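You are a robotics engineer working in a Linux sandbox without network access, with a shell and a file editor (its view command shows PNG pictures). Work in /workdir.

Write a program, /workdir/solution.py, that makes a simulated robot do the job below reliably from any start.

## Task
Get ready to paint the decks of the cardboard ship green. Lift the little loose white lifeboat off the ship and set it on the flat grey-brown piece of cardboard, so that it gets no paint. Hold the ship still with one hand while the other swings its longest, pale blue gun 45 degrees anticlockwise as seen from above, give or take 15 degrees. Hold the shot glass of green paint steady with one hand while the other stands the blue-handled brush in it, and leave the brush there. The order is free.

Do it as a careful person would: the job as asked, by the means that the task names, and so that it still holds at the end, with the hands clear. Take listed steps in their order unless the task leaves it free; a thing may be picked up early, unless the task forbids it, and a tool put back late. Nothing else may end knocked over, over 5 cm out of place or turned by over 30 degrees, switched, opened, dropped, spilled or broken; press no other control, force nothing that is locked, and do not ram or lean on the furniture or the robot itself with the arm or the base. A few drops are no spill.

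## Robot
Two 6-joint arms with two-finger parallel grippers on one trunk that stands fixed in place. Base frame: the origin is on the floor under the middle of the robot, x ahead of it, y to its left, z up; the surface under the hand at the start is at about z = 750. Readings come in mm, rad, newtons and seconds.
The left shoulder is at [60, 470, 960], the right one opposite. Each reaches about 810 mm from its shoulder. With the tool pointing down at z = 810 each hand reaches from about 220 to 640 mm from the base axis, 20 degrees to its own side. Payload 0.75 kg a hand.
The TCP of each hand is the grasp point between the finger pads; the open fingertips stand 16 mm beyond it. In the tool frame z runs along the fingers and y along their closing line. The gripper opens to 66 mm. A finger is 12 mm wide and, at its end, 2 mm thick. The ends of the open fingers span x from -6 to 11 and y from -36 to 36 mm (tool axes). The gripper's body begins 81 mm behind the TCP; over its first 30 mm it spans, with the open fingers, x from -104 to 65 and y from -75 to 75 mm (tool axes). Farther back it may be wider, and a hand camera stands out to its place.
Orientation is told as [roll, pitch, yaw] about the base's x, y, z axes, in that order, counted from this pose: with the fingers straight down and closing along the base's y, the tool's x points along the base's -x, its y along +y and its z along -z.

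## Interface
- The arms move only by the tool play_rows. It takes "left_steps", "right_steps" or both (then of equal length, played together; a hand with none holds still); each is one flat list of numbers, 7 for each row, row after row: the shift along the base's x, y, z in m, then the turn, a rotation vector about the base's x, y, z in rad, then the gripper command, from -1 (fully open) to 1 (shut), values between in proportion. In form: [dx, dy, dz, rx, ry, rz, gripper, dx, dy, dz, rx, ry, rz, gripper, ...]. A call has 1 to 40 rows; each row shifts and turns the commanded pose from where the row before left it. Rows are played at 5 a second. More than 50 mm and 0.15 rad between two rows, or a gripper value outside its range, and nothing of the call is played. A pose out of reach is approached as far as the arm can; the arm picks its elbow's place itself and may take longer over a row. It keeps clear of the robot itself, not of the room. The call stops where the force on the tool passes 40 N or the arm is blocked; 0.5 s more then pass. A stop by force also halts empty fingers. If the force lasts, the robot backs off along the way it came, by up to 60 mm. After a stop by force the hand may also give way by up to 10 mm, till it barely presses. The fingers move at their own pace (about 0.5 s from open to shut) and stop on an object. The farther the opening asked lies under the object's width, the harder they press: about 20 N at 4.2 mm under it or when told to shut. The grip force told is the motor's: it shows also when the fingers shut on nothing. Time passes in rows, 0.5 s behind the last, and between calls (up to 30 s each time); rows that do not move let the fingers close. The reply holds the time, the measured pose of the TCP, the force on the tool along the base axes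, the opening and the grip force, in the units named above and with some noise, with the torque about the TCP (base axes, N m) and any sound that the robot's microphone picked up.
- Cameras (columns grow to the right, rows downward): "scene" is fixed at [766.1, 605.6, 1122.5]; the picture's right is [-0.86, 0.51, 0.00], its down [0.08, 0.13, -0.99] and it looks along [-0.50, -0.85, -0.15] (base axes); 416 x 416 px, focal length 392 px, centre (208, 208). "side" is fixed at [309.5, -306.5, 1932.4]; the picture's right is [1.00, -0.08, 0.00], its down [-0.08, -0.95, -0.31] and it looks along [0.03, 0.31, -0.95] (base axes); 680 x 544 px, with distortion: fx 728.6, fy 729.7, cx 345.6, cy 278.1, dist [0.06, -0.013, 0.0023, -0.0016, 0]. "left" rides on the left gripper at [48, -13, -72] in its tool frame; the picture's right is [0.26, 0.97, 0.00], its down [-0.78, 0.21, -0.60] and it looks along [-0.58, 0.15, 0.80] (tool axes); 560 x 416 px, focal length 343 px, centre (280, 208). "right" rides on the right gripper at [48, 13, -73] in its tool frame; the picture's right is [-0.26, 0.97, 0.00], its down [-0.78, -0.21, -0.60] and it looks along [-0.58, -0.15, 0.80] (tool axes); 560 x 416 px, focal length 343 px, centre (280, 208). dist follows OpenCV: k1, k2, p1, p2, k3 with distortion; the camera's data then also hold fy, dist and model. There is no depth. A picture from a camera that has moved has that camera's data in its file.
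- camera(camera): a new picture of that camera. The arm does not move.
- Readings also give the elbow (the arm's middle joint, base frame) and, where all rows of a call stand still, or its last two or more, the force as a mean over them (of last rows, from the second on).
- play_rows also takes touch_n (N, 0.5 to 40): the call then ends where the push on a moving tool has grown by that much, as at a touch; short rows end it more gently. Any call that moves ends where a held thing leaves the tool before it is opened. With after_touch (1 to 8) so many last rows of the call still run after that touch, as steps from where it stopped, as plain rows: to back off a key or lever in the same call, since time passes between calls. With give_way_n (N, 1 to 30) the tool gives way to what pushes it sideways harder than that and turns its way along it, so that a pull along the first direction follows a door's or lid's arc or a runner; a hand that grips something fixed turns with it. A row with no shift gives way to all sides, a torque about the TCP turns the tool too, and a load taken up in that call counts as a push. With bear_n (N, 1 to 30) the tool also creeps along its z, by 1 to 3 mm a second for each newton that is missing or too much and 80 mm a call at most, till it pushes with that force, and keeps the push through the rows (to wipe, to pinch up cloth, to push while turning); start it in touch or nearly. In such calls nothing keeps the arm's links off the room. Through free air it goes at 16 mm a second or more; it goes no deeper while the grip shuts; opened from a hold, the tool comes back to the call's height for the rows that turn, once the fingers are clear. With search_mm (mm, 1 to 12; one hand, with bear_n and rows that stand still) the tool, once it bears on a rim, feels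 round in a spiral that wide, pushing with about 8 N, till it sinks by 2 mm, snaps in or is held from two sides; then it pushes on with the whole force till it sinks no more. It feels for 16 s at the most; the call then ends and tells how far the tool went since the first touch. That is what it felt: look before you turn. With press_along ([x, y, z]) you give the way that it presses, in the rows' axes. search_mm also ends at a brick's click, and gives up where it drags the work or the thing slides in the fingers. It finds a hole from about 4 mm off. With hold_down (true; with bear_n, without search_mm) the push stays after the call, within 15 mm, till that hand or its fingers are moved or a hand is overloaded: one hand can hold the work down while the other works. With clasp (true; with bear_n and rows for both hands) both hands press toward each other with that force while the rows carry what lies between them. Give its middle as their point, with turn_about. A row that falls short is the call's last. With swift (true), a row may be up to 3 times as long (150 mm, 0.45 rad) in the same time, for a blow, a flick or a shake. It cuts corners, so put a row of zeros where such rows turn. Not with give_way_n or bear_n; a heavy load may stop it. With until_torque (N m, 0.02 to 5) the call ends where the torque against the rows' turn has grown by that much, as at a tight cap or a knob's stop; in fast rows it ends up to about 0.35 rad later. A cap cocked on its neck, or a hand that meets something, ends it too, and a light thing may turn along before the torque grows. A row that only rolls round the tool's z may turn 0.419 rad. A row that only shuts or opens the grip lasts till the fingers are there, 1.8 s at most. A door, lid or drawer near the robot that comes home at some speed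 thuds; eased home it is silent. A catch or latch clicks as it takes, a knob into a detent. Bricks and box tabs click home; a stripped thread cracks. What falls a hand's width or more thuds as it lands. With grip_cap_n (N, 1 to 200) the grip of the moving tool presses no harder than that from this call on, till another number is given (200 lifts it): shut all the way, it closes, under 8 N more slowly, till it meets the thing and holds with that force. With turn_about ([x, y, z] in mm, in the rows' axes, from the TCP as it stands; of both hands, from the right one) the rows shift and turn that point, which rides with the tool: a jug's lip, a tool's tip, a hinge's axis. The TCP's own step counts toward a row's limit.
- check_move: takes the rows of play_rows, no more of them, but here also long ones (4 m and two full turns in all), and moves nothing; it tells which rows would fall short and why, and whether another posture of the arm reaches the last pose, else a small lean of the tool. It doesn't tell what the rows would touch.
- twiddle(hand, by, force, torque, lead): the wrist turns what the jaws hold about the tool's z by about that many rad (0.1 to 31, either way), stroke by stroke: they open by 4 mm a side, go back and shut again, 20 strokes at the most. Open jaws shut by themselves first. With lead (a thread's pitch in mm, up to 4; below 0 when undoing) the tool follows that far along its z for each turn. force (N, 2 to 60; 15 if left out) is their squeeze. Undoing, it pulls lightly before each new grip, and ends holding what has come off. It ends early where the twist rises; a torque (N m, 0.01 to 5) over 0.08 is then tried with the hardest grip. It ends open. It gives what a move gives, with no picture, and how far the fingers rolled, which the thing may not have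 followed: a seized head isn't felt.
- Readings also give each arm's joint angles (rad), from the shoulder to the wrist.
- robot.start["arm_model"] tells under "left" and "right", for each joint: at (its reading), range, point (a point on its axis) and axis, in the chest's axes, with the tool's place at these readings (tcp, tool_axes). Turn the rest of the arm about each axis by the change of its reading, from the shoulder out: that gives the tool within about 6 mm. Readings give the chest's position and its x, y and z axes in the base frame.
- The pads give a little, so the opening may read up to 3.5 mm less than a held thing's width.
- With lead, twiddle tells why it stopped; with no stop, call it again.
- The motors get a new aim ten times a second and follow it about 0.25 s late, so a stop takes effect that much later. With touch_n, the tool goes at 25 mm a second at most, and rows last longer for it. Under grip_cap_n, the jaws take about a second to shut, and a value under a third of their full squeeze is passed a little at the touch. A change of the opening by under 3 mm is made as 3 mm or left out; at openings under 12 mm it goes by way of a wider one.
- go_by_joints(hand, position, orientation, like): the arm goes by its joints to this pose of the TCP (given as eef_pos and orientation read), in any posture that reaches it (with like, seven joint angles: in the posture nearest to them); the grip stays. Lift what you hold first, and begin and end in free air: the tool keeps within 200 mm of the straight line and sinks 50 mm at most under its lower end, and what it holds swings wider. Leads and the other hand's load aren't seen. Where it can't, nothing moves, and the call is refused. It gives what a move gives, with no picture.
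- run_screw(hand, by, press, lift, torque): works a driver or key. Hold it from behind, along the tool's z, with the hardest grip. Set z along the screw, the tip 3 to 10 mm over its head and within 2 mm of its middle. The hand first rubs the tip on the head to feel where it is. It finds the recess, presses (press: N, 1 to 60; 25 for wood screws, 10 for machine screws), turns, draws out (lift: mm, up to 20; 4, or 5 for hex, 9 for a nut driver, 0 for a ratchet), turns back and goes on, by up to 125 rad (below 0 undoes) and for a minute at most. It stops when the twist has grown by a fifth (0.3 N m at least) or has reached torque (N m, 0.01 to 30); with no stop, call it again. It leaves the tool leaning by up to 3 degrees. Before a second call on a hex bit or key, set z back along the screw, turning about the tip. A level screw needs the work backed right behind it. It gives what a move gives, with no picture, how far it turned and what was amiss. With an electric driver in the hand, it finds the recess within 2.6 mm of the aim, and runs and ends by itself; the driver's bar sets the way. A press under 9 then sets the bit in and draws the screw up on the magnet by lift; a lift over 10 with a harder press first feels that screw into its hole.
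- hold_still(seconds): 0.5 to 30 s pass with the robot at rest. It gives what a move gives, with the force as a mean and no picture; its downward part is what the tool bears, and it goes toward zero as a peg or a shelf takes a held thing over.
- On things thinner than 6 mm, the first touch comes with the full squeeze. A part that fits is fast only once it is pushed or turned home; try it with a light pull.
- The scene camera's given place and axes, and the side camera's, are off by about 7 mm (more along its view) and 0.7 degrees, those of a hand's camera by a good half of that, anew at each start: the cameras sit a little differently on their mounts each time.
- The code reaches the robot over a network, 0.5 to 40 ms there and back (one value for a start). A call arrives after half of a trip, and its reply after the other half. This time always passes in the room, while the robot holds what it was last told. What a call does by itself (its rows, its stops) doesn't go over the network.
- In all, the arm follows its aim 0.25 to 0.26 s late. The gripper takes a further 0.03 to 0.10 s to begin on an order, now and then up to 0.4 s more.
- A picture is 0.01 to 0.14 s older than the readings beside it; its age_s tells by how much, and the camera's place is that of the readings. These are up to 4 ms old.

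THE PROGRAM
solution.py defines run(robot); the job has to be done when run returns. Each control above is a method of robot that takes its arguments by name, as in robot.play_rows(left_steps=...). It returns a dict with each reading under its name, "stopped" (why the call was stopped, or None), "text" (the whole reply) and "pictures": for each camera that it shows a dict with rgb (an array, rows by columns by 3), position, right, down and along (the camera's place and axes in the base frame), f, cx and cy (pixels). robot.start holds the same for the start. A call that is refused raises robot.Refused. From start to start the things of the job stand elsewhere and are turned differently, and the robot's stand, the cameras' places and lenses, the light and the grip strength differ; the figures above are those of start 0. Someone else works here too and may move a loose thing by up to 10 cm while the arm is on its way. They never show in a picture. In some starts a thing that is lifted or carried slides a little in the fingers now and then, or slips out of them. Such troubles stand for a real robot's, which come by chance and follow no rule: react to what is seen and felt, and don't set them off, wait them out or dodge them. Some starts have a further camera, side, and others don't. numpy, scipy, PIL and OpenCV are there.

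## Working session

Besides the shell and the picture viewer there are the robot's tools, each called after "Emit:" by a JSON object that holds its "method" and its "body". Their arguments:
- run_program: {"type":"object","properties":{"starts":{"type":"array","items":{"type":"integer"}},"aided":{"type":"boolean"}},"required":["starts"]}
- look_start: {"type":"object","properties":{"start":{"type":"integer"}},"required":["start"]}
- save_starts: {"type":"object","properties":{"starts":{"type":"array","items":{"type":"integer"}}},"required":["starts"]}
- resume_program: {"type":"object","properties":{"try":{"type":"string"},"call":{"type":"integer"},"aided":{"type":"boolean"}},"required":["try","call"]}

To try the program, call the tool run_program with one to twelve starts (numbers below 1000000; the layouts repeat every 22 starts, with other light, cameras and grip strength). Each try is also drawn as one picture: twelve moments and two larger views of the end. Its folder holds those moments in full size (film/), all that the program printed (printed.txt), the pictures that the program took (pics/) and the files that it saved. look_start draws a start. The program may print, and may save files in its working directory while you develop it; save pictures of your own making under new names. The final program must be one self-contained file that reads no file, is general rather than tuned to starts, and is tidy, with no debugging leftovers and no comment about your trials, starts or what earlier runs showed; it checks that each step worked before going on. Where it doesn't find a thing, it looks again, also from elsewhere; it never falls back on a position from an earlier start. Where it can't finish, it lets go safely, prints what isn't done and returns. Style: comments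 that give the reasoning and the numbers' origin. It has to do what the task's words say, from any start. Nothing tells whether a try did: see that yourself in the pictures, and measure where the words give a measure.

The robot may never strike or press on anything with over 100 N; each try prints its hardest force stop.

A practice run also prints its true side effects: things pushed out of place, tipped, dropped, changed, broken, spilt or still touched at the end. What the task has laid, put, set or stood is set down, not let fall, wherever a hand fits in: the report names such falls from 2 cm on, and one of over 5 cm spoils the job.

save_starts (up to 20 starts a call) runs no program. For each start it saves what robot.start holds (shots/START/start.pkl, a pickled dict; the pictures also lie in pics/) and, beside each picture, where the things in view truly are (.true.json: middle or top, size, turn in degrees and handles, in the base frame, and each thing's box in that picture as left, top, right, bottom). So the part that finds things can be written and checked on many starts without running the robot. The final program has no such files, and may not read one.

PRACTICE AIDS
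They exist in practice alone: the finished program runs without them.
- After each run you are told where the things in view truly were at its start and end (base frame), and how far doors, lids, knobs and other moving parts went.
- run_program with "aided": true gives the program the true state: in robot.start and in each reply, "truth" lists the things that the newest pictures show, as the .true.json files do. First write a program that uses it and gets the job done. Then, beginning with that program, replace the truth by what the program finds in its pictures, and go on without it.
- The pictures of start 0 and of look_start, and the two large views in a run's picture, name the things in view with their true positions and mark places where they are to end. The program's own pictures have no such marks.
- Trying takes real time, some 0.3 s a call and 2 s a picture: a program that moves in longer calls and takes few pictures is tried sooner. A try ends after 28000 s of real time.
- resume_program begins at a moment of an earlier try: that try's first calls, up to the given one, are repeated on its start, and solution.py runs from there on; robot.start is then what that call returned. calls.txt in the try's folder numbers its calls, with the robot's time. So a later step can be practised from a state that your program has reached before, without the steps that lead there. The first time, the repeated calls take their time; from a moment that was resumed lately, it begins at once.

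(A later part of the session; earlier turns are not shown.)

```bash
cd /workdir; cat src/a_geometry.py src/b_views.py
```

```text
"""Gets the cardboard ship ready for painting: the lifeboat onto the piece of cardboard (the
"panel"), the long gun swung by 45 degrees, and the brush into the glass.

The arms are soft and lie degrees away from their readings, and the things are small. So the
program first calibrates both arms by their own cameras and finds the things in the same
pictures. It looks again from close by before every grasp, and at the result after every step.
If that is not right, the hands let go and the step begins anew from what is then seen.
The fixed cameras are not used: one is not always there, and the other is too coarse.
"""
import contextlib
import itertools
from collections import namedtuple

import cv2
import numpy as np
from scipy.ndimage import map_coordinates
from scipy.optimize import least_squares
from scipy.spatial.transform import Rotation


class Trouble(Exception):
    """A step did not work; the text says what was seen or felt."""


# --------------------------------------------------------------------------------------
# Geometry. Lengths are in mm and angles in rad, in the base frame unless said otherwise.
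# --------------------------------------------------------------------------------------

DEG = np.pi / 180
UP = np.array([0.0, 0.0, 1.0])
TOOL_DOWN = np.diag([-1.0, 1.0, -1.0])  # the tool's axes at orientation [0, 0, 0]


def unit(v):
    return np.asarray(v, float) / np.linalg.norm(v)


def turn(vector):
    """Rotation matrix of a rotation vector."""
    return cv2.Rodrigues(np.asarray(vector, float))[0]


def turn_vector(matrix):
    return Rotation.from_matrix(matrix).as_rotvec()


def about_y(angle):
    c, s = np.cos(angle), np.sin(angle)
    return np.array([[c, 0, s], [0, 1, 0], [-s, 0, c]])


def about_z(angle):
    c, s = np.cos(angle), np.sin(angle)
    return np.array([[c, -s, 0], [s, c, 0], [0, 0, 1]])


def level(azimuth):
    """Horizontal unit vector."""
    return np.array([np.cos(azimuth), np.sin(azimuth), 0.0])


def azimuth_of(v):
    return np.arctan2(v[1], v[0])


def wrap(angle):
    return (angle + np.pi) % (2 * np.pi) - np.pi


def aim(azimuth, tilt, roll=0.0):
    """Tool axes for fingers that lean by tilt from straight down toward azimuth. Without
    roll they close level, and the hand's camera is on the low, near side."""
    return about_z(azimuth) @ about_y(-tilt) @ about_z(roll) @ TOOL_DOWN


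class Pose(namedtuple("Pose", "p R")):
    """Origin and axes of a frame."""

    def to_base(self, points):
        return np.asarray(points, float) @ self.R.T + self.p

    def to_own(self, points):
        return (np.asarray(points, float) - self.p) @ self.R

    def carry(self, own):
        """The pose in the base frame of a frame that is fixed in this one."""
        return Pose(self.to_base(own.p), self.R @ own.R)

    def relate(self, other):
        """The pose of another frame in this one."""
        return Pose(self.to_own(other.p), self.R.T @ other.R)

    def shifted(self, by):
        return Pose(self.p + by, self.R)

    def toward(self, other, share):
        return Pose(self.p + share * (other.p - self.p),
                    turn(share * turn_vector(other.R @ self.R.T)) @ self.R)

    def apart(self, other):
        """Distance and angle between two poses."""
        return np.linalg.norm(other.p - self.p), np.linalg.norm(turn_vector(other.R @ self.R.T))


def pose_with(own_point, base_point, axes):
    """The pose with these axes that brings a point of its own to a point of the base frame."""
    return Pose(np.asarray(base_point, float) - axes @ own_point, axes)


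JOINTS = [0, 1, 3, 4, 5, 6]  # of the seven readings, the third belongs to no joint


class Chain:
    """An arm's kinematics: waist, shoulder, elbow and a spherical wrist (roll, pitch, roll)."""

    def __init__(self, start, hand):
        model = start["arm_model"][hand]
        points = np.array(model["point"])[JOINTS]
        at = np.array(model["at"])[JOINTS]
        mirror = np.sign(model["axis"][0][2])
        upper = points[2] - points[1]
        self.signs = np.array([mirror, 1, 1, mirror, 1, mirror])
        self.limits = np.array(model["range"])[JOINTS]
        self.shoulder = points[1] + np.round(start["chest position"])
        self.upper = np.linalg.norm(upper)
        # The upper arm is cranked: its line from shoulder to elbow leans off the shoulder's angle.
        self.crank = np.arctan2(upper @ level(mirror * at[0]), upper[2]) - at[1]
        self.fore = np.linalg.norm(points[4] - points[2])
        self.hand = np.linalg.norm(model["tcp"] - points[4])

    def links(self, joints):
        """The tool's pose, and a point and the axis of every joint."""
        q = joints * self.signs
        waist = about_z(q[0])
        elbow = self.shoulder + self.upper * (waist @ about_y(q[1] + self.crank))[:, 2]
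        fore = waist @ about_y(q[1] + q[2]) @ about_z(q[3])
        wrist = elbow + self.fore * fore[:, 2]
        tool = fore @ about_y(q[4]) @ about_z(q[5])
        points = np.array([self.shoulder, self.shoulder, elbow, wrist, wrist, wrist])
        axes = np.array([UP, waist[:, 1], waist[:, 1], fore[:, 2], fore[:, 1], tool[:, 2]])
        return Pose(wrist + self.hand * tool[:, 2], tool), points, axes * self.signs[:, None]

    def pose(self, joints):
        return self.links(joints)[0]

    def solve(self, pose):
        """Joint angles with the wrist bent the way it is at the start; None if out of reach."""
        reach = pose.p - self.hand * pose.R[:, 2] - self.shoulder
        cosine = (reach @ reach - self.upper ** 2 - self.fore ** 2) / (2 * self.upper * self.fore)
        if abs(cosine) >= 1:
            return None
        bend, waist = np.arccos(cosine), azimuth_of(reach)
        upper = (np.arctan2(np.hypot(*reach[:2]), reach[2])
                 - np.arctan2(self.fore * np.sin(bend), self.upper + self.fore * cosine))
        rest = (about_z(waist) @ about_y(upper + bend)).T @ pose.R
        wrist = (np.arctan2(rest[1, 2], rest[0, 2]), np.arccos(np.clip(rest[2, 2], -1, 1)),
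                 np.arctan2(rest[2, 1], -rest[2, 0]))
        return self.signs * [waist, upper - self.crank, bend + self.crank, *wrist]

    def ease(self, joints):
        """How far (rad) a posture is from the joints' stops and from a straight elbow or wrist. The
        margins cover the joints' offsets (to 6 degrees in the wrist) and their commands' lead."""
        if joints is None:
            return -np.inf
        stops = np.minimum(joints - self.limits[:, 0], self.limits[:, 1] - joints)
        stops -= [0.08, 0.045, 0.06, 0.13, 0.13, 0.13]
        return min(stops.min(), joints[2] - self.crank - 0.3, joints[4] - 0.3)


# --------------------------------------------------------------------------------------
# Pictures of the hand cameras, and self-calibration.
#
# The fingertips and cameras lie degrees away from where the motors say, far too much for a
# boat 10 mm high. Nearly all of it is a constant offset of each joint and of each camera on
# its mount. The fingers in the picture give the mount. The table's grain and scratches give
# the joints' offsets: a spot must lie at the same place from whichever posture it is seen.
# --------------------------------------------------------------------------------------

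TABLE = 750.0  # told height of the table; the calibration refines it
FULL_GAP = 66.0
TIP = np.array([3.8, 0.0, 16.0])  # middle of the fingers' ends, tool frame
# A finger's outline as its camera sees it (tool frame, y counted from the inner face): the
# edge on the far side, the end, the ridge on the near side. Measured in calibrated pictures.
FINGER_OUTLINE = np.array([[-11.3, 2.5, -14], [-1.4, 0, 16], [9.0, 0, 16], [15.1, 13.2, -14]])
# Ranges of View.tints. Whatever the light, bare cardboard measures (-0.08, -0.33) and white
# cardboard (-0.22, -0.46), both within 0.06; green paint (under -0.65, -0.2 to 0); and the
# brush's handle under -1 in green/blue.
SHADES = {
    "wood": [(-0.16, 0.2), (-0.17, 0.3), (-1.7, 9)],
    "pale": [(-0.42, 0.08), (-0.68, -0.2), (-1.0, 9)],
    "white": [(-0.42, -0.14), (-0.68, -0.37), (-0.7, 9)],
    "green": [(-9, -0.45), (-0.4, 0.5), (-9, 9)],
    "blue": [(-9, 9), (-9, -0.9), (-9, 9)],
}


def finger_outlines(gap):
    return [(FINGER_OUTLINE + [0, gap / 2, 0]) * [1, side, 1] for side in (-1, 1)]


def blur(image, sigma):
    return cv2.GaussianBlur(image, (0, 0), sigma)


def sample(image, pixels):
    """The image, interpolated at an array of (column, row) pairs."""
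    if image.ndim == 3:
        return np.stack([sample(image[..., k], pixels) for k in range(image.shape[2])], -1)
    return map_coordinates(image, [pixels[..., 1], pixels[..., 0]], order=1, mode="nearest")


class Patch:
    """A level grid of square cells; columns run along x and rows along y."""

    def __init__(self, low, high, cell=1.0):
        self.low, self.cell = np.array(low[:2], float), cell
        self.size = tuple(int(n) for n in np.ceil((np.array(high[:2]) - self.low) / cell))

    def places(self, cells, z):
        cells = np.asarray(cells, float)
        return np.insert(self.low + cells * self.cell, 2, z, axis=-1)


class View:
    """A picture of a hand's camera with the joint readings that go with it."""

    def __init__(self, hand, picture, joints, gap):
        self.hand, self.joints, self.gap = hand, joints, gap
        self.rgb = picture["rgb"]
        # Pixel centres have whole numbers here, hence the half pixel.
        self.focal, self.centre = picture["f"], np.array([picture["cx"], picture["cy"]]) - 0.5
        self.told = Pose(np.array(picture["position"]), Rotation.from_matrix(
            np.c_[picture["right"], picture["down"], picture["along"]]).as_matrix())
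        self.slack = np.zeros(6)  # what the arm's model leaves unexplained: a shift and a turn
        self.camera = self.told
        self.free = np.ones(self.rgb.shape[:2], np.uint8)  # 0 where the fingers hide the room
        # In logarithms, light and shade only add the same to all three colours, and a
        # camera's colour cast only adds a constant to each.
        self.log = np.log(self.rgb.astype(np.float32) + 6)
        self.wood = np.zeros(3, np.float32)  # the table's colour in this camera

    def pixels(self, points, camera=None):
        own = (camera or self.camera).to_own(points)
        return own[..., :2] / np.maximum(own[..., 2:], 1e-3) * self.focal + self.centre

    def sees(self, points):
        """Which points lie in the picture and are not behind a finger."""
        u = np.round(self.pixels(points))
        inside = ((u >= 2) & (u < np.array(self.free.shape[::-1]) - 2)).all(-1)
        u = np.where(inside[..., None], u, 0).astype(int)
        return inside & (self.free[u[..., 1], u[..., 0]] > 0)

    def mask_fingers(self, mount):
        for outline in finger_outlines(self.gap):
            u = self.pixels(outline, mount)
            corners = [u[1] + 900 * unit(u[0] - u[1]), u[1], u[2], u[2] + 900 * unit(u[3] - u[2])]
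            cv2.fillPoly(self.free, [np.round(corners).astype(np.int32)], 0)
        self.free = cv2.erode(self.free, np.ones((9, 9), np.uint8))

    def from_above(self, image, patch, z):
        """The image redrawn on a patch at height z; 0 where the picture does not reach."""
        to_rays = np.c_[patch.cell * np.eye(3, 2), [*patch.low, z] - self.camera.p]
        lens = np.c_[self.focal * np.eye(3, 2), [*self.centre, 1]]
        to_pixels = lens @ self.camera.R.T @ to_rays
        redrawn = cv2.warpPerspective(image, to_pixels, patch.size,
                                      flags=cv2.INTER_LINEAR | cv2.WARP_INVERSE_MAP)
        rows, columns = np.ogrid[:patch.size[1], :patch.size[0]]
        redrawn[to_pixels[2, 0] * columns + to_pixels[2, 1] * rows + to_pixels[2, 2] <= 0] = 0
        return redrawn

    def seen_from_above(self, patch, z, coarsest=2.6):
        """The patch's cells that the picture shows with pixels of at most that many mm."""
        rows, columns = np.ogrid[:patch.size[1], :patch.size[0]]
        x, y = patch.low[0] + columns * patch.cell, patch.low[1] + rows * patch.cell
        eye = self.camera.p
        far2 = (x - eye[0]) ** 2 + (y - eye[1]) ** 2 + (z - eye[2]) ** 2
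        sharp = far2 < coarsest * self.focal * (eye[2] - z)
        return (self.from_above(self.free.astype(np.float32), patch, z) > 0.99) & sharp

    def tints(self, sigma):
        """Log red/green, green/blue and brightness, each counted from the table's. The first
        two depend neither on the light's strength nor on the camera's colour cast."""
        red, green, blue = cv2.split(blur(self.log, sigma) - self.wood)
        return red - green, green - blue, green

    def shade(self, name):
        """From 0 to 1, how well each pixel fits one of the SHADES."""
        fit = 1.0
        for tint, (low, high) in zip(self.tints(0.8), SHADES[name]):
            fit = np.minimum(fit, np.minimum(tint - low, high - tint) / 0.08 + 0.5)
        return np.maximum(fit, 0)

    def edge_field(self, sigma):
        """Cosine and sine of twice the edges' angle, times a strength that is full for any edge
        well over the grain (0.02 a pixel), and smoothed over sigma pixels."""
        smooth = blur(self.log, 0.8)
        dx, dy = (cv2.Sobel(smooth, -1, k, 1 - k, scale=1 / 8) for k in (1, 0))
        xx, yy, xy = (dx * dx).mean(2), (dy * dy).mean(2), (dx * dy).mean(2)
        field = np.dstack([yy - xx, -2 * xy]) * (self.free / (xx + yy + 0.02 ** 2))[..., None]
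        return blur(field.astype(np.float32), sigma)

    def slope_field(self, sigma):
        """The way in which the picture's blue gets brighter, likewise full length at any edge."""
        smooth = blur(self.log[..., 2], 0.8)
        slope = np.dstack([cv2.Sobel(smooth, -1, k, 1 - k, scale=1 / 8) for k in (1, 0)])
        scale = self.free / np.sqrt((slope ** 2).sum(2) + 0.02 ** 2)
        return blur(slope * scale[..., None], sigma)


WORK_AREA = Patch((160, -520), (800, 330))  # the table from the robot's stand to past its reach


class Grain:
    """The table's fine texture in one view, seen from above and evened out in contrast."""
    HALF = 20  # half the side of a matched square: it holds a few scratches or specks

    def __init__(self, view, z):
        self.view, self.z, self.camera = view, z, view.camera
        # Bare table: scratches in it count, but not the rims of things that stand higher.
        bare = (view.shade("wood") > 0.5).astype(np.float32)
        bare = cv2.erode(cv2.morphologyEx(bare, cv2.MORPH_CLOSE, np.ones((7, 7))), np.ones((9, 9)))
        mask = view.seen_from_above(WORK_AREA, z) & (view.from_above(bare, WORK_AREA, z) > 0.99)
        mask = mask.astype(np.float32)
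        grey = view.from_above(blur(view.log.mean(2), 0.5), WORK_AREA, z)

        def mean(image, sigma):
            return blur(image * mask, sigma) / (blur(mask, sigma) + 1e-4)

        fine = (mean(grey, 0.9) - mean(grey, 3.5)) * mask
        fine -= 0.8 * cv2.blur(fine, (1, 31)) * mask  # long streaks match anywhere along y
        self.image = np.clip(fine / (np.sqrt(mean(fine ** 2, 12)) + 1e-3), -4, 4)
        self.cover = cv2.blur(mask, (2 * self.HALF, 2 * self.HALF))

    def overlap(self, other):
        return np.count_nonzero((self.cover[::10, ::10] > 0.8) & (other.cover[::10, ::10] > 0.8))

    def rays(self, cells):
        return self.camera.to_own(WORK_AREA.places(cells, self.z))

    def match(self, other, reach):
        """Rays of both cameras to the same spots, sought within reach; None if too few agree."""
        h, edge, pairs = self.HALF, self.HALF + reach, []
        for y in range(edge, self.image.shape[0] - edge, 22):
            for x in range(edge, self.image.shape[1] - edge, 22):
                if self.cover[y, x] < 0.8 or other.cover[y, x] < 0.6:
                    continue
                square = self.image[y - h:y + h + 1, x - h:x + h + 1]
                field = other.image[y - edge:y + edge + 1, x - edge:x + edge + 1] + 1e-3
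                fit = cv2.matchTemplate(field, square, cv2.TM_CCORR_NORMED)
                _, best, _, (i, j) = cv2.minMaxLoc(fit)
                if 0.25 < best < 1 and 0 < i < 2 * reach and 0 < j < 2 * reach:
                    pairs.append([x, y, x + i - reach + peak_shift(fit[j, i - 1:i + 2]),
                                  y + j - reach + peak_shift(fit[j - 1:j + 2, i])])
        if len(pairs) < 9:
            return None
        # The table is flat, so the right matches share one homography; chance ones don't.
        pairs = np.array(pairs)
        _, agree = cv2.findHomography(pairs[:, :2], pairs[:, 2:], cv2.RANSAC, 0.5 + reach / 30)
        if agree is None or agree.sum() < max(9, 0.25 * len(pairs)):
            return None
        pairs = pairs[agree.ravel() > 0]
        return self.rays(pairs[:, :2]), other.rays(pairs[:, 2:])


def peak_shift(three):
    """Where the parabola through three values peaks, counted from the middle one."""
    return (three[0] - three[2]) / (2 * (three[0] + three[2] - 2 * three[1]) - 1e-9)


def nudged(pose, twist, about=None):
    """The pose shifted by twist[:3] and turned by twist[3:] about a point (its origin if none)."""
    about = pose.p if about is None else about
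    spin = turn(twist[3:])
    return Pose(about + spin @ (pose.p - about) + twist[:3], spin @ pose.R)


def mount_from_fingers(views, chain):
    """The camera's pose in the tool frame, from the open fingers' outline against the table."""
    view = views[0]
    told = chain.pose(view.joints).relate(view.told)
    # The fingers stay put while the room moves behind them, so they alone stay dark.
    red = np.percentile([v.log[..., 0] for v in views], 75, axis=0)
    red = np.exp(blur(red.astype(np.float32), 0.6))
    edges = [(outline[k], outline[k + 1], outline.mean(0))
             for outline in finger_outlines(FULL_GAP) for k in range(3)]
    spread = np.array([5.0] * 3 + [0.4 * DEG] * 3)  # as told for the hand cameras
    twist = np.zeros(6)
    for reach in (45, 25, 10, 4):  # pixels; 5 mm at the fingers are 20 of them
        mount, found = nudged(told, twist), []
        steps = np.arange(-reach, reach + 0.1, 0.25)
        for a, b, middle in edges:
            u = view.pixels(np.linspace(a, b, 14)[2:-2], mount)
            normal = unit(u[-1] - u[0])[::-1] * [-1, 1]
            normal *= np.sign(normal @ (u[0] - view.pixels(middle, mount)))
            profile = sample(red, u[:, None] + steps[:, None] * normal)
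            rise = profile[:, 6:] - profile[:, :-6]
            found.append(u + steps[3:-3][rise.argmax(1)][:, None] * normal)

        def misfit(x):
            gaps = []
            for (a, b, _), points in zip(edges, found):
                u = view.pixels([a, b], nudged(told, x))
                gaps.append((points - u[0]) @ (unit(u[1] - u[0])[::-1] * [-1, 1]))
            return np.r_[np.concatenate(gaps) / (reach / 4), x / spread]

        fit = least_squares(misfit, twist, loss="cauchy", x_scale=spread)
        twist = fit.x
    if np.median(np.abs(fit.fun[:-6])) > 1:
        raise Trouble(f"the {view.hand} camera does not show its fingers clearly")
    return nudged(told, twist)


class Calibration:
    """Joint offsets, camera mounts and the table's height, fitted to all views so far."""
    # Expected sizes: the joints' offsets (mostly in the wrist), then a shift of the mount and
    # its turn about the fingertips (the fingers have fixed all but that turn).
    ARM_SPREAD = np.r_[np.array([1.5, 1, 1, 4, 3, 3]) * DEG, [0.3] * 3, [0.3 * DEG] * 3]
    # The joints are read to 0.001 rad, which leaves each view this much play of its own.
    VIEW_SPREAD = np.r_[[0.4] * 3, [0.06 * DEG] * 3]
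    TABLE_SPREAD = 2.0
    MATCH_SPREAD = 0.4  # about half a pixel on the table

    def __init__(self, chains):
        self.chains = chains
        self.errors = {hand: np.zeros(12) for hand in chains}
        self.mounts, self.wood = {}, {}
        self.table = TABLE
        self.views, self.grains, self.links = [], {}, {}
        self.doubt = None  # covariance of the errors

    def offsets(self, hand):
        return self.errors[hand][:6]

    def mount(self, hand):
        return nudged(self.mounts[hand], self.errors[hand][6:], TIP)

    def place(self, view):
        """Sets the view's camera; returns how it moves (shift, turn) with the arm's 12 errors."""
        tool, points, axes = self.chains[view.hand].links(view.joints + self.offsets(view.hand))
        view.camera = nudged(tool.carry(self.mount(view.hand)), view.slack)
        pivots = np.r_[points, [tool.to_base(TIP)] * 3]
        axes = np.r_[axes, tool.R.T]
        turns = np.c_[np.cross(axes, view.camera.p - pivots), axes]
        return np.r_[turns[:6], np.c_[tool.R.T, np.zeros((3, 3))], turns[6:]].T

    def tool_in(self, view):
        """Where the tool truly was when the view was taken."""
        mount = self.mount(view.hand)
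        return pose_with(mount.p, view.camera.p, view.camera.R @ mount.R.T)

    def start(self, views):
        """Calibrates from scratch; the search narrows as the offsets become known."""
        self.views = list(views)
        for hand, chain in self.chains.items():
            own = [view for view in views if view.hand == hand]
            self.mounts[hand] = mount_from_fingers(own, chain)
            for view in own:
                view.mask_fingers(self.mount(hand))
                self.place(view)
            # The things cover little of the work area, so its median colour is the table's.
            colours = [view.from_above(view.log, WORK_AREA, TABLE)[
                view.seen_from_above(WORK_AREA, TABLE, 1.5)] for view in own]
            self.wood[hand] = np.median(np.concatenate(colours), 0)
            for view in own:
                view.wood = self.wood[hand]
        for reach in (45, 25, 8, 3):  # 6 degrees of error move a spot 400 mm away by 42 mm
            self.grains = {view: Grain(view, self.table) for view in views}
            self.links = {}
            for a, b in itertools.combinations(views, 2):
                self.link(a, b, reach)
            self.adjust(reach / 8)

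    def add(self, view):
        """Places a later view by the arm's model and refines both by the table in it."""
        view.wood = self.wood[view.hand]
        view.mask_fingers(self.mount(view.hand))
        self.place(view)
        grain = Grain(view, self.table)
        best = sorted(self.grains, key=lambda other: -grain.overlap(self.grains[other]))[:6]
        self.grains[view] = grain
        if sum(self.link(view, other, 7) for other in best):
            self.views.append(view)
            self.adjust(self.MATCH_SPREAD)
        else:
            del self.grains[view]

    def link(self, a, b, reach):
        rays = self.grains[a].match(self.grains[b], reach)
        if rays is not None:
            self.links[a, b] = rays
        return rays is not None

    def landing(self, view, rays):
        """Where rays meet the table, and how that moves with the camera and the table's height."""
        arms = rays @ view.camera.R.T
        arms *= (self.table - view.camera.p[2]) / arms[:, 2:]
        slope = arms[:, :2] / arms[:, 2:]
        by_shift = np.concatenate([np.tile(np.eye(2), (len(rays), 1, 1)), -slope[..., None]], 2)
        by_turn = np.cross(arms[:, None], by_shift)
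        return view.camera.p[:2] + arms[:, :2], np.concatenate([by_shift, by_turn], 2), slope

    def adjust(self, tolerance):
        """Gauss-Newton on all links; matches that miss by more than the tolerance count less."""
        hands, count = list(self.chains), len(self.views)
        first = {view: 6 * k for k, view in enumerate(self.views)}
        spread = np.r_[np.tile(self.VIEW_SPREAD, count), self.TABLE_SPREAD,
                       np.tile(self.ARM_SPREAD, len(hands))]
        size = 6 * count + 1
        for round_ in range(8 if tolerance > self.MATCH_SPREAD else 3):
            chain_rule = np.eye(size, len(spread))
            for view, k in first.items():
                column = size + 12 * hands.index(view.hand)
                chain_rule[k:k + 6, column:column + 12] = self.place(view)
            normal, gradient = np.zeros((size, size)), np.zeros(size)
            soft = max(self.MATCH_SPREAD, tolerance * 4 * 0.5 ** round_)
            for (a, b), (rays_a, rays_b) in self.links.items():
                spot_a, move_a, slope_a = self.landing(a, rays_a)
                spot_b, move_b, slope_b = self.landing(b, rays_b)
                miss = spot_a - spot_b
                weight = (soft ** 2 + (miss ** 2).sum(1))[:, None] ** -0.5
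                move = np.concatenate([move_a, -move_b, (slope_a - slope_b)[..., None]], 2)
                move = (move * weight[..., None]).reshape(-1, 13)
                index = np.r_[first[a]:first[a] + 6, first[b]:first[b] + 6, size - 1]
                normal[np.ix_(index, index)] += move.T @ move
                gradient[index] += move.T @ (miss * weight).ravel()
            x = np.concatenate([v.slack for v in self.views] + [[self.table - TABLE]]
                               + [self.errors[hand] for hand in hands])
            normal = chain_rule.T @ normal @ chain_rule + np.diag(spread ** -2)
            x -= np.linalg.solve(normal, chain_rule.T @ gradient + x / spread ** 2)
            self.table = TABLE + x[size - 1]
            for k, hand in enumerate(hands):
                self.errors[hand] = x[size + 12 * k:size + 12 * k + 12]
            for view, k in first.items():
                view.slack = x[k:k + 6]
        for view in self.views:
            self.place(view)
        self.doubt = np.linalg.inv(normal)[size:, size:]

    def uncertainty(self, hand, joints):
        """Standard deviation (mm) of the fingertips' place in that posture."""
        tool, points, axes = self.chains[hand].links(joints)
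        move = np.cross(axes, tool.to_base(TIP) - points).T
        k = 12 * list(self.chains).index(hand)
        return np.sqrt(np.trace(move @ self.doubt[k:k + 6, k:k + 6] @ move.T))
```

```bash
cd /workdir; cat src/c_things.py
```

```text
# --------------------------------------------------------------------------------------
# Finding things: roughly by their colours, then finely by their edges.
#
# A thing's own frame stands on what the thing stands on, with x toward its bow or bristles
# and z up. All sizes were measured in calibrated close-ups.
# --------------------------------------------------------------------------------------

def rectangle(x0, x1, y0, y1):
    return np.mgrid[x0:x1:0.5, y0:y1:0.5].reshape(2, -1).T + 0.25


def ring(inner, outer):
    points = rectangle(-outer, outer, -outer, outer)
    radius = np.linalg.norm(points, axis=1)
    return points[(inner <= radius) & (radius <= outer)]


def border(half_x, half_y, width):
    points = rectangle(-half_x - width, half_x + width, -half_y - width, half_y + width)
    return points[(np.abs(points) > [half_x, half_y]).any(1)]


def standing(x, y, z, yaw):
    return Pose(np.array([x, y, z], float), about_z(yaw))


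def heading(pose):
    return azimuth_of(pose.R[:, 0])


def under(corners):
    """The place on the ground under the middle of a thing that lies with these corners."""
    return np.array([*(corners.min(0) + corners.max(0))[:2] / 2, corners[:, 2].min()])


def end_for_end(pose):
    return [pose.carry(standing(0, 0, 0, yaw)) for yaw in (0, np.pi)]


class Colours:
    """Level areas of a thing: (shade, height, points, weight). A negative weight marks where
    the shade must not be. Seen from above at the right height, all views agree on them.
    A cell counts for a pose or against it; one that no view shows counts neither way."""

    def __init__(self, *areas):
        self.areas = areas
        self.radius = max(np.linalg.norm(points, axis=1).max() for _, _, points, _ in areas)
        self.weight = sum(abs(weight) for *_, weight in areas)

    def spot(self, views, centre, reach, yaws, cell):
        """The best pose within reach (x, y) of the centre, and its fit, which is 1 at best."""
        half = int(self.radius / cell) + 1
        extent = np.array(reach) + half * cell
        patch = Patch(centre[:2] - extent, centre[:2] + extent + cell, cell)
        maps = {}
        for shade, z in {area[:2] for area in self.areas}:
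            total, count = np.zeros((2, *patch.size[::-1]), np.float32)
            for view in views:
                seen = view.seen_from_above(patch, centre[2] + z, 3.5)
                if seen.any():
                    image = 2 * blur(view.shade(shade), cell / 2) - 1
                    total += seen * view.from_above(image, patch, centre[2] + z)
                    count += seen
            maps[shade, z] = total / np.maximum(count, 1)
        bins = (np.arange(-half, half + 2) - 0.5) * cell
        best = None, -np.inf
        for yaw in yaws:
            kernels = dict.fromkeys(maps, 0)
            for shade, z, points, weight in self.areas:
                x, y = about_z(yaw)[:2, :2] @ points[::1 + int(cell ** 2)].T
                share = np.histogram2d(y, x, (bins, bins))[0] / len(x)
                kernels[shade, z] += weight / self.weight * share
            fits = sum(cv2.matchTemplate(maps[key], kernels[key].astype(np.float32), cv2.TM_CCORR)
                       for key in maps)
            _, fit, _, place = cv2.minMaxLoc(fits)
            if fit > best[1]:
                best = standing(*patch.places(np.add(place, half), centre[2]), yaw), fit
        return best


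class Lines:
    """Points along a thing's lines, to be laid over pictures. A subclass says what shows there."""

    def __init__(self, lines, spacing):
        points, ways, owners = [], [], []
        for owner, line in enumerate(lines):
            for a, b in zip(np.array(line[:-1], float), line[1:]):
                count = max(1, round(np.linalg.norm(b - a) / spacing))
                points += [a + (b - a) * (k + 0.5) / count for k in range(count)]
                ways += [unit(b - a)] * count
                owners += [owner] * count
        self.points, self.ways, self.owners = np.array(points), np.array(ways), np.array(owners)
        self.radius = np.sqrt((self.points[:, :2] ** 2).sum(1).mean())

    def laid(self, view, origins, axes, radii=0.0):
        """For each of the origins: the points' pixels, the lines' angles there, and pixels per mm.
        Of a rod with some radius, the camera sees the near side."""
        points, ways = origins + self.points @ axes.T, self.ways @ axes.T
        near = np.cross(np.cross(ways, view.camera.p - points.mean(0)), ways)
        points = points + near * (radii / np.linalg.norm(near, axis=1))[:, None]
        u = view.pixels(points)
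        way = view.pixels(points + ways) - u
        depth = np.maximum(view.camera.to_own(points)[..., 2], 1)
        return u, np.arctan2(way[..., 1], way[..., 0]), view.focal / depth

    def fits(self, views, pose, shifts, turns, step):
        """For each turn and shift from the pose, how much of the lines the views show (0 to 1)."""
        total, count = np.zeros((len(turns), len(shifts))), 0
        origins, size = pose.p + shifts[:, None], len(self.points)
        points = origins + self.points @ pose.R.T
        for view in views:
            seen = max((at[inside] for at, inside in zip(points, view.sees(points))), key=len)
            if len(seen) < 0.1 * size:
                continue
            count += max(len(seen), 0.5 * size)  # a glimpse of a part can't fit in full
            scale = view.focal / np.linalg.norm(seen - view.camera.p, axis=1).mean()
            field = self.field(view, step, scale)
            for k, angle in enumerate(turns):
                total[k] += self.shown(view, field, origins, pose.R @ about_z(angle))
        return total / max(count, 1)

    def fit(self, views, pose, reach=(0, 0, 0), swing=0.0, step=0.3, toll=0.0):
        """The best pose within reach (along its own axes) and swing (about its own z) of the
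        given one, on ever finer grids; and its fit, less the toll for each mm that it lies off."""
        start, limits = pose, np.array([*reach, swing * self.radius])
        while True:
            *ranges, arcs = (step * np.arange(-n, n + 1) for n in np.ceil(limits / step))
            shifts = np.array(list(itertools.product(*ranges))) @ pose.R.T
            turns = arcs / self.radius
            fits = self.fits(views, pose, shifts, turns, step)
            fits -= toll * np.hypot(np.linalg.norm(pose.p + shifts - start.p, axis=1),
                                    self.radius * heading(start.relate(pose)) + arcs[:, None])
            k, j = np.unravel_index(fits.argmax(), fits.shape)
            if fits.max() > 0:
                pose = Pose(pose.p + shifts[j], pose.R @ about_z(turns[k]))
            if step < 0.4:
                return pose, fits.max()
            limits, step = step * (limits > 0), step / 2

    def best_fit(self, views, guesses, *limits):
        return max((self.fit(views, pose, *limits) for pose in guesses), key=lambda found: found[1])


def lookup(field, pixels):
    return cv2.remap(field, pixels.astype(np.float32), None, cv2.INTER_LINEAR)


class Edges(Lines):
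    """Polylines along a thing's edges, whichever side of them is the brighter."""

    def field(self, view, step, scale):
        return view.edge_field(max(0.5, 0.4 * step * scale))

    def shown(self, view, field, origins, axes):
        u, angle, _ = self.laid(view, origins, axes)
        found = lookup(field, u)
        return (found[..., 0] * np.cos(2 * angle) + found[..., 1] * np.sin(2 * angle)).sum(1)


class Hull(Lines):
    """A solid between two level outlines. Its white top is brighter than what lies round it,
    and its overhanging sides are darker: that tells it from the white deck's own edges."""

    def __init__(self, top, bottom):
        sides = np.cross(bottom - top, np.roll(top, -1, 0) - top)
        edges, faces = [], []  # for each edge, the normals of the faces on its left and right
        for k in range(len(top)):
            edges += [(top[k - 1], top[k]), (bottom[k - 1], bottom[k]), (top[k], bottom[k])]
            faces += [(UP, sides[k - 1]), (sides[k - 1], -UP), (sides[k], sides[k - 1])]
        super().__init__(edges, 3)
        self.faces = np.array(faces)[self.owners]

    def field(self, view, step, scale):
        return view.slope_field(max(0.5, 0.4 * step * scale))

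    def facing(self, view, origins, axes):
        return np.einsum("ok,pfk->opf", (view.camera.p - origins[:, 0]) @ axes, self.faces) > 0

    def shown(self, view, field, origins, axes):
        u, angle, _ = self.laid(view, origins, axes)
        found = lookup(field, u)
        leftward = found[..., 0] * np.sin(angle) - found[..., 1] * np.cos(angle)
        contrast = (self.facing(view, origins, axes) * np.sign(self.faces[..., 2])) @ [1, -1]
        return len(self.points) * (leftward * contrast).sum(1) / np.abs(contrast).sum(1)


class Solid(Hull):
    """Such a solid rolled about its length, in a frame that stands under it. Any of its faces may
    then be the bright one, so all edges on the camera's side count alike."""
    field = Edges.field

    def __init__(self, top, bottom, roll):
        super().__init__(top, bottom)
        axes = turn([roll, 0, 0])
        self.lie = Pose(-under(np.r_[top, bottom] @ axes.T), axes)  # its own frame in that one
        self.points = self.lie.to_base(self.points)
        self.ways, self.faces = self.ways @ axes.T, self.faces @ axes.T

    def shown(self, view, field, origins, axes):
        u, angle, _ = self.laid(view, origins, axes)
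        found, seen = lookup(field, u), self.facing(view, origins, axes).any(2)
        along = found[..., 0] * np.cos(2 * angle) + found[..., 1] * np.sin(2 * angle)
        return len(self.points) * (along * seen).sum(1) / seen.sum(1)


class Rods(Lines):
    """Rods that are lower in a tint than what lies on either side, whatever that is: (from, to,
    width, which tint, typical contrast, weight). A negative weight marks where a rod has ended."""

    def __init__(self, *rods):
        super().__init__([rod[:2] for rod in rods], 2)
        looks = np.array([rod[2:] for rod in rods])[self.owners]
        self.width, self.tint, self.contrast, self.weight = looks.T

    def field(self, view, step, scale):
        sigma = max(0.6, scale * max(0.4 * step, 0.15 * self.width.min()))
        return np.dstack(view.tints(sigma)[:2])

    def shown(self, view, field, origins, axes):
        # The blue handle is round; the barrel and the bristles are 3 to 4 mm thick.
        u, angle, scale = self.laid(view, origins, axes, np.where(self.tint, self.width / 2, 1.5))
        aside = (self.width * scale)[..., None] * np.dstack([-np.sin(angle), np.cos(angle)])
        found = np.array([lookup(field, u + share * aside) for share in (-0.8, -0.15, 0.15, 0.8)])
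        found = np.where(self.tint, found[..., 1], found[..., 0])
        depth = np.minimum(found[0], found[3]) - (found[1] + found[2]) / 2
        return np.tanh(np.maximum(depth, 0) / self.contrast) @ self.weight


DECK = 50.0  # height of the aft deck, where the lifeboat lies
# The aft deck, the foredeck and the green bridge, with bare table round the stern.
SHIP_COLOURS = Colours(("pale", DECK, rectangle(-200, -110, -26, 26), 0.35),
                       ("pale", DECK, rectangle(105, 160, -15, 15), 0.25),
                       ("green", 100, rectangle(-15, 42, 0, 24), 0.4),
                       ("pale", DECK, rectangle(-240, -215, -30, 30), -0.15),
                       ("pale", DECK, rectangle(-200, -130, 42, 60), -0.15),
                       ("pale", DECK, rectangle(-200, -130, -60, -42), -0.15))
SHIP_EDGES = Edges([
    [(-104, 30.4, 50), (-203, 28.2, 52)], [(-104, -29.3, 51), (-203, -32.2, 49)],  # aft rails
    [(-199.1, -30, 53), (-210.1, 29.5, 56)],
    [(-100.4, -29, 52), (-101.1, 29, 52)],  # foot of the deckhouse
    [(-24.2, 15.7, 75), (-18.3, 9.8, 145)], [(-24.7, -12.8, 75), (-21.2, -7.6, 145)],  # tower
    [(3.2, 12.8, 103), (0.1, 10.8, 145)], [(-24, 14.3, 146), (3, 13, 144)],
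    [(-17, 26.2, 105), (31, 29.8, 101.5), (34.4, 31.5, 72)],  # bridge
    [(33.2, -27.2, 101), (5, -26.4, 103)], [(42.6, 15, 101), (42.1, -20, 100.4)],
    [(-10, 28.8, 86.4), (35, 32.1, 86)],
    [(90, -26.4, 45.4), (132, -25.6, 47.6)], [(90, 34.6, 44.7), (132, 33.9, 48.3)],  # foredeck
    [(-123.4, 40, 2.5), (-124, 66, 2.5)], [(-120, 70, 2.5), (-92, 70.3, 2.5)],  # feet
    [(56, 70.5, 3), (84, 71.5, 2.5)],
], 4)
TOWER_EDGES = Edges([[(-22.5, 14.5, 95), (-18.5, 11.7, 140)],
                     [(-23.7, -11.4, 95), (-21.3, -8.4, 140)]], 2)
AFT_DECK = standing(-152, 0, DECK, 0)  # its middle, between the stern and the deckhouse
GUN_PIVOT = np.array([70.5, 3.4, 0.0])  # the gun's frame stands under it


def barrel(radius):
    """A point of the barrel's axis, which rises by 12 degrees, in the gun's frame."""
    return np.array([radius, 0, 95.3 + 0.208 * radius])


RED_GREEN, GREEN_BLUE = 0, 1
BARREL = Rods((barrel(14), barrel(73), 4.4, RED_GREEN, 0.12, 1))

BOAT_TOP = np.array([(23, 0, 10), (13, 8, 10), (-20.5, 8, 10),
                     (-22.5, 0, 10), (-20.5, -8, 10), (13, -8, 10)])
BOAT_BOTTOM = np.array([(18.5, 0, 0), (10, 4.8, 0), (-17.5, 4.8, 0),
                        (-19, 0, 0), (-17.5, -4.8, 0), (10, -4.8, 0)])
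BOAT_CORNERS = np.r_[BOAT_TOP, BOAT_BOTTOM]
BOAT_HULL = Hull(BOAT_TOP, BOAT_BOTTOM)
# Upright, on either of its sloping sides, and upside down.
BOAT_LIES = [Solid(BOAT_TOP, BOAT_BOTTOM, roll * DEG) for roll in (0, 72, -72, 180)]
BOAT_EDGES = Edges([[*BOAT_TOP, BOAT_TOP[0]]], 2)
BOAT_WHITE = np.array(list(itertools.product(range(-17, 13, 3), (-4.5, 0, 4.5), [10])))
BOAT_COLOURS = Colours(("white", 8, rectangle(-20, 18, -6, 6), 1),
                       ("white", 8, border(28, 14, 8), -1))

PANEL = 2.0  # its thickness
PANEL_COLOURS = Colours(("pale", PANEL, rectangle(-75, 75, -45, 45), 1),
                        ("pale", PANEL, border(77, 47, 15), -0.7))

# Along the brush: blue handle from -127 to 76, steel ferrule, green bristles from 92 to 126.
# Its frame lies on its axis, so that it also serves for the brush in the air.
BRUSH_AXIS = 3.6  # height over the table
BRUSH_TIP, FERRULE = np.array([126.0, 0, 0]), np.array([84.0, 0, 0])
BRUSH_COLOURS = Colours(("blue", 4, rectangle(-125, 76, -2.5, 2.5), 0.7),
                        ("green", 4, rectangle(92, 126, -4, 4), 0.3),
                        ("blue", 4, rectangle(78, 100, -4, 4), -0.2),
                        ("green", 4, rectangle(128, 140, -4, 4), -0.1),
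                        ("blue", 4, rectangle(-125, 76, 7, 12), -0.4),
                        ("blue", 4, rectangle(-125, 76, -12, -7), -0.4))
HANDLE, HAIR = (7.2, GREEN_BLUE, 0.9), (9, RED_GREEN, 0.7)
BRISTLES = Rods(((94, 0, 0), (124, 0, 0), *HAIR, 1))
BRUSH_RODS = Rods(((-40, 0, 0), (76, 0, 0), *HANDLE, 1), ((76, 0, 0), (88, 0, 0), *HANDLE, -1),
                  ((94, 0, 0), (124, 0, 0), *HAIR, 1), ((126, 0, 0), (136, 0, 0), *HAIR, -1))
# The bare steel between the blue and the green, in a frame of its own at the FERRULE.
FERRULE_RODS = Rods(((-24, 0, 0), (-8, 0, 0), *HANDLE, 1), ((-8, 0, 0), (0, 0, 0), *HANDLE, -1),
                    ((0, 0, 0), (8, 0, 0), *HAIR, -1), ((8, 0, 0), (24, 0, 0), *HAIR, 1))
# Left in the glass, the brush rests on the rim, 31 degrees from upright. In the glass's frame:
LEANING = Pose(np.array([52.0, 0, 117]), about_y(121 * DEG))
LEANING_HANDLE = Rods((*LEANING.to_base([(70, 0, 0), (10, 0, 0)]), *HANDLE, 1))

GLASS_COLOURS = Colours(("green", 20, ring(0, 16), 1), ("green", 20, ring(25, 36), -1.3))
GLASS_EDGES = Edges([[20.3 * level(angle) + 50 * UP for angle in np.linspace(0, 2 * np.pi, 37)]], 4)
```

```bash
cd /workdir; cat src/d_room.py src/e_arm.py
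```

```text
# --------------------------------------------------------------------------------------
# Keeping clear: the things are boxes (x, y and z from and to, in their own frames) and the
# arms are spheres (x, y, z, radius).
# --------------------------------------------------------------------------------------

BOXES = {
    "table": [(-2000, 2000, -2000, 2000, -500, 0)],
    "stand": [(-500, 168, -900, 900, 0, 86)],  # the plate that the arms stand on
    "ship": [(-212, 211, -33, 35, 0, DECK),  # hull
             (-124, -88, -71, 71, 0, 5), (52, 88, -71, 71, 0, 5),  # feet
             (-101, 100, -34, 36, 0, 88), (-18, 45, -29, 33, 0, 105),  # deckhouses, bridge
             (-122, -100, -23, -17, 73, 83), (-122, -100, 11, 18, 73, 83),  # small aft guns
             (-26, 4, -12, 14, 0, 143), (-31, 10, -15, 17, 143, 210),  # tower, mast and flag
             # The table astern is taken up by a sponge, pots and a jar; the hands stay over them.
             (-405, -326, -10, 95, 0, 36), (-700, -405, -20, 95, 0, 55),
             (-700, -330, -250, -20, 0, 90)],
    "gun": [(-10, 76, -4, 4, 92, 114)],
    "glass": [(-22, 22, -15, 15, 0, 50), (-15, 15, -22, 22, 0, 50)],
    "brush": [(-127, 126, -5, 5, -4, 4)],
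}


def hand_spheres(gap):
    """The gripper in its tool frame, from its told size and from pictures. The radii hold a
    margin that grows from nothing at the fingertips to about 6 mm at the body."""
    finger = np.array([(-0.4, 1, 15, 1), (8, 1, 15, 1), (-1, 2, 4, 4.5), (7, 3, 4, 5),
                       (-5, 4, -14, 8), (8, 7, -14, 9), (0, 8, -35, 20), (0, 8, -60, 25)])
    finger += [0, gap / 2, 0, 0]
    body = [(0, y, -92, 33) for y in (-52, -18, 18, 52)]  # the fingers' rail
    body += [(57, 13, -92, 20), (57, -13, -92, 20)]  # the camera, of either hand
    body += [(-55, 0, -118, 28), (-92, 0, -125, 38)]  # the bracket across from it
    body += [(0, 0, z, 46) for z in (-130, -165, -200)]  # motor and wrist
    return np.r_[finger, finger * [1, -1, 1, 1], body]


def rod(a, b, radius, count):
    return np.c_[np.linspace(a, b, count), np.full(count, radius)]


LOADS = {"lifeboat": rod((-17, 0, 5), (17, 0, 5), 6, 4),
         "brush": rod((-124, 0, 0), (123, 0, 0), 4, 20)}


def moved(spheres, pose):
    return np.c_[pose.to_base(spheres[:, :3]), spheres[:, 3]]


def gap_between(these, those):
    distances = np.linalg.norm(these[:, None, :3] - those[:, :3], axis=2)
    return (distances - these[:, 3:] - those[:, 3]).min()


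class Room(dict):
    """The pose of each thing by name, as it was last seen."""

    def clearance(self, spheres, without=()):
        """The least distance from the spheres to the things; negative where they overlap."""
        least = np.inf
        for name, pose in self.items():
            if name in BOXES and name not in without:
                boxes, own = np.array(BOXES[name]), pose.to_own(spheres[:, :3])[:, None]
                outside = np.maximum(boxes[:, 0::2] - own, own - boxes[:, 1::2])
                distance = np.linalg.norm(outside.clip(min=0), axis=2) + outside.max(2).clip(max=0)
                least = min(least, (distance.min(1) - spheres[:, 3]).min())
        return least


def best_of(options, leeway, what):
    """The first option that has leeway (mm) to spare; else the one that lacks least, as long
    as the margins in the spheres cover that."""
    best, most = None, -5
    for option in options:
        spare = leeway(option)
        if spare >= 0:
            return option
        if spare > most:
            best, most = option, spare
    if best is None:
        raise Trouble(f"there is no room {what}")
    return best


# --------------------------------------------------------------------------------------
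# Moving an arm.
# --------------------------------------------------------------------------------------

TRANSIT = 30.0  # clearance on the way: a long move may end 18 mm low before the sag is learnt
BLOCKED = 12.0  # friction leaves a short move at most half this far from its goal


def backed(pose, distance):
    """The pose drawn back along the fingers."""
    return pose.shifted(-distance * pose.R[:, 2])


def between(start, end, step):
    """Poses along a straight move, about step mm apart; a rad counts as 250 mm."""
    distance, angle = start.apart(end)
    count = int(max(distance, 250 * angle) / step) + 1
    return [start.toward(end, (k + 1) / count) for k in range(count)]


class Arm:
    """One arm, moved in true (calibrated) coordinates.

    A joint only follows once its command leads by enough to beat the friction, and sags
    besides. So each command is the wanted angle, plus the lead in the way that the joint is
    going, plus a sag that is learnt from where the joint came to rest before.
    """
    # Half of each joint's dead band, from slow moves there and back. It changes with the
    # posture; these are its low values, as too much lead makes a joint hunt.
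    LEAD = np.array([0.10, 1.05, 0.2, 0.05, 0.15, 0.0]) * DEG

    def __init__(self, robot, hand, calibration, room):
        self.robot, self.hand, self.calibration, self.room = robot, hand, calibration, room
        self.chain = calibration.chains[hand]
        self.side = self.chain.signs[0]  # 1 for the right arm, -1 for the left
        self.other = None
        self.grip = -1.0
        self.cargo = None  # the name of what the hand carries
        self.held = None  # its pose in the tool frame
        self.trail = []  # the postures since it was picked up
        self.bias = np.zeros(3)  # where the last picture showed the tool, less the model's place
        self.sag = np.zeros(6)
        self.read(robot.start)
        self.rebase()

    def read(self, reply):
        # The tool's pose is read more finely than the joints, so they are worked out from it.
        place = np.array(reply[self.hand + "_eef_pos"])
        axes = Rotation.from_euler("xyz", reply[self.hand + "_orientation"]).as_matrix() @ TOOL_DOWN
        self.reading = self.chain.solve(Pose(place, axes))
        self.gap = reply[self.hand + "_finger_gap"]

    def rebase(self):
        """At the start and after a stop, the command stands where the arm is."""
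        self.command = self.chain.pose(self.reading)
        self.going = np.zeros(6)

    @property
    def joints(self):
        return self.reading + self.calibration.offsets(self.hand)

    @property
    def pose(self):
        return self.chain.pose(self.joints).shifted(self.bias)

    def solve(self, pose):
        return self.chain.solve(pose.shifted(-self.bias))

    def posture(self, pose):
        joints = self.solve(pose)
        if self.chain.ease(joints) < -0.1:
            raise Trouble(f"the {self.hand} hand can't reach {np.round(pose.p)}")
        return joints

    def bearing(self, point):
        """The azimuth in which the arm reaches for a point."""
        return azimuth_of(point - self.chain.shoulder)

    def spheres(self, joints, gap=None):
        """Hand, cargo and forearm in this posture."""
        tool, points, _ = self.chain.links(joints)
        own = hand_spheres(self.gap if gap is None else gap)
        if self.cargo:
            own = np.r_[own, moved(LOADS[self.cargo], self.held)]
        return np.r_[moved(own, tool), rod(points[3], points[2], 45, 6)] + [*self.bias, 0]

    def clearance(self, joints, gap=None, without=()):
        spheres = self.spheres(joints, gap)
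        least = self.room.clearance(spheres, without)
        if "other arm" not in without:
            least = min(least, gap_between(spheres, self.other.spheres(self.other.joints)))
        return least

    def leeway(self, poses, gap=None, without=(), margin=0.0):
        """The least room (mm) at these poses, beyond the margin. A joint that is 0.01 rad from
        the end of its range counts like 1 mm."""
        postures = [self.solve(pose) for pose in poses]
        ease = 100 * min(self.chain.ease(joints) for joints in postures)
        if ease < -10:
            return ease
        return min(ease, min(self.clearance(joints, gap, without) for joints in postures) - margin)

    def play(self, commands, **options):
        """Plays commanded poses, a row each unless they are too far apart for that."""
        steps = []
        for a, b in zip([self.command] + commands, commands):
            distance, angle = a.apart(b)
            parts = int(max(distance / 45, angle / 0.14)) + 1  # a row may be 50 mm and 0.15 rad
            row = np.r_[(b.p - a.p) / 1000, turn_vector(b.R @ a.R.T)] / parts
            steps += parts * [*row.tolist(), self.grip]
        try:
            reply = self.robot.play_rows(**{self.hand + "_steps": steps}, **options)
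        except self.robot.Refused as refusal:
            raise Trouble(f"a move of the {self.hand} arm was refused ({refusal})")
        self.command = commands[-1]
        self.read(reply)
        if reply["stopped"] or any("as far as the arm can" in key for key in reply):
            self.rebase()
            raise Trouble(f"the {self.hand} arm was stopped: {reply['stopped'] or 'out of reach'}")

    def follow(self, postures, learn=1.0):
        """Goes through true joint angles, resting every few rows to learn the sag anew. Near a
        goal only a share of the miss is learnt, as the rest may be friction that lets go."""
        for leg in np.array_split(postures, -(-len(postures) // 7)):
            offsets, before, commands = self.calibration.offsets(self.hand), self.joints, []
            for joints in leg:
                # The lead changes sides over the first 0.2 degrees of a move the other way.
                self.going = np.clip(self.going + (joints - before) / (0.1 * DEG), -1, 1)
                before = joints
                lead = self.going * self.LEAD
                commands.append(self.chain.pose(joints - offsets + self.sag + lead))
            self.trail += list(leg)
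            self.play(commands + commands[-1:])
            self.sag = np.clip(self.sag + learn * (leg[-1] - self.joints), -5 * DEG, 5 * DEG)

    def line(self, pose, step=12, learn=1.0):
        """Straight to a pose, at step mm a row."""
        self.follow([self.posture(pose) for pose in between(self.pose, pose, step)], learn)

    def approach(self, pose, start=None):
        """Along the line from start to a pose in ever shorter legs, each making good what the
        last one missed. The joints keep their way, and so their friction: it lands within 2 mm."""
        start = start or self.pose
        for left in (0.6, 0.3, 0.12, 0.0):
            goal = pose.toward(start, left)
            self.line(goal, step=4, learn=0.7)
            if self.miss(goal) > BLOCKED:
                raise Trouble(f"something holds the {self.hand} hand back")
        if self.miss(pose) > 1.5:
            self.line(pose, learn=0.7)

    def relax(self):
        """Takes the lead off, under which the joints would creep on while the hand is to stay."""
        self.going = np.zeros(6)
        self.follow([self.joints], learn=0)

    def miss(self, pose):
        return np.linalg.norm(self.pose.to_base(TIP) - pose.to_base(TIP))

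    def swing(self, start, end):
        """Postures of a move in which all joints turn evenly, the tool at most 28 mm a row."""
        distance, _ = self.chain.pose(start).apart(self.chain.pose(end))
        count = int(max(distance, 250 * np.abs(end - start).max()) / 28) + 1
        return list(np.linspace(start, end, count + 1)[1:])

    def travel(self, pose):
        """To a pose by the joints, which can't lead through a straight wrist. The shoulder is
        raised at either end as far as it takes to pass over everything."""
        start, end = self.joints, self.posture(pose)
        margin = min(TRANSIT, self.clearance(start) - 3, self.clearance(end) - 3)

        def routes():
            for lifts in sorted(itertools.product((0, 0.1, 0.2, 0.35, 0.55), repeat=2), key=sum):
                stops = start, *([start, end] - np.outer(lifts, [0, 1, 0, 0, 0, 0])), end
                yield [self.swing(a, b) for a, b in zip(stops, stops[1:]) if np.any(a != b)]

        def leeway(route):
            return min((min(self.clearance(joints) - margin, 100 * self.chain.ease(joints) + 10)
                        for leg in route for joints in leg), default=0)

        for leg in best_of(routes(), leeway, f"to bring the {self.hand} hand to {pose.p.round()}"):
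            self.follow(leg)

    def park(self):
        """High up at its own side, clear of the table and of the other arm's work."""
        self.travel(Pose(np.array([300, -480 * self.side, 1090]), aim(0, 0)))

    def set_gap(self, gap, **options):
        """Moves the fingers and waits for them: they start up to 0.5 s late and take 0.5 s,
        or 1 s when their force is capped."""
        grip = float(np.clip(1 - 2 * gap / FULL_GAP, -1, 1))
        if grip != self.grip:
            self.grip = grip
            self.play([self.command] * (8 if options else 4), **options)

    def load(self, name):
        """From now on the thing counts as a part of the hand."""
        self.cargo, self.held = name, self.pose.relate(self.room.pop(name))
        self.trail = [self.joints]

    def retrace(self):
        """Back along the way that the cargo came, which is known to be free."""
        here = np.linalg.norm(self.trail - self.joints, axis=1).argmin()
        self.follow(self.trail[here::-1], learn=0.7)

    def unload(self):
        """Set down or lost, the thing is to be sought where the hand had it last."""
        if self.cargo:
            self.room[self.cargo], self.cargo = self.pose.carry(self.held), None

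    def picture(self):
        """A view from where the arm has come to rest."""
        self.read(self.robot.hold_still(seconds=0.5))
        picture = self.robot.camera(camera=self.hand)["pictures"][self.hand]
        return View(self.hand, picture, self.reading, self.gap)
```

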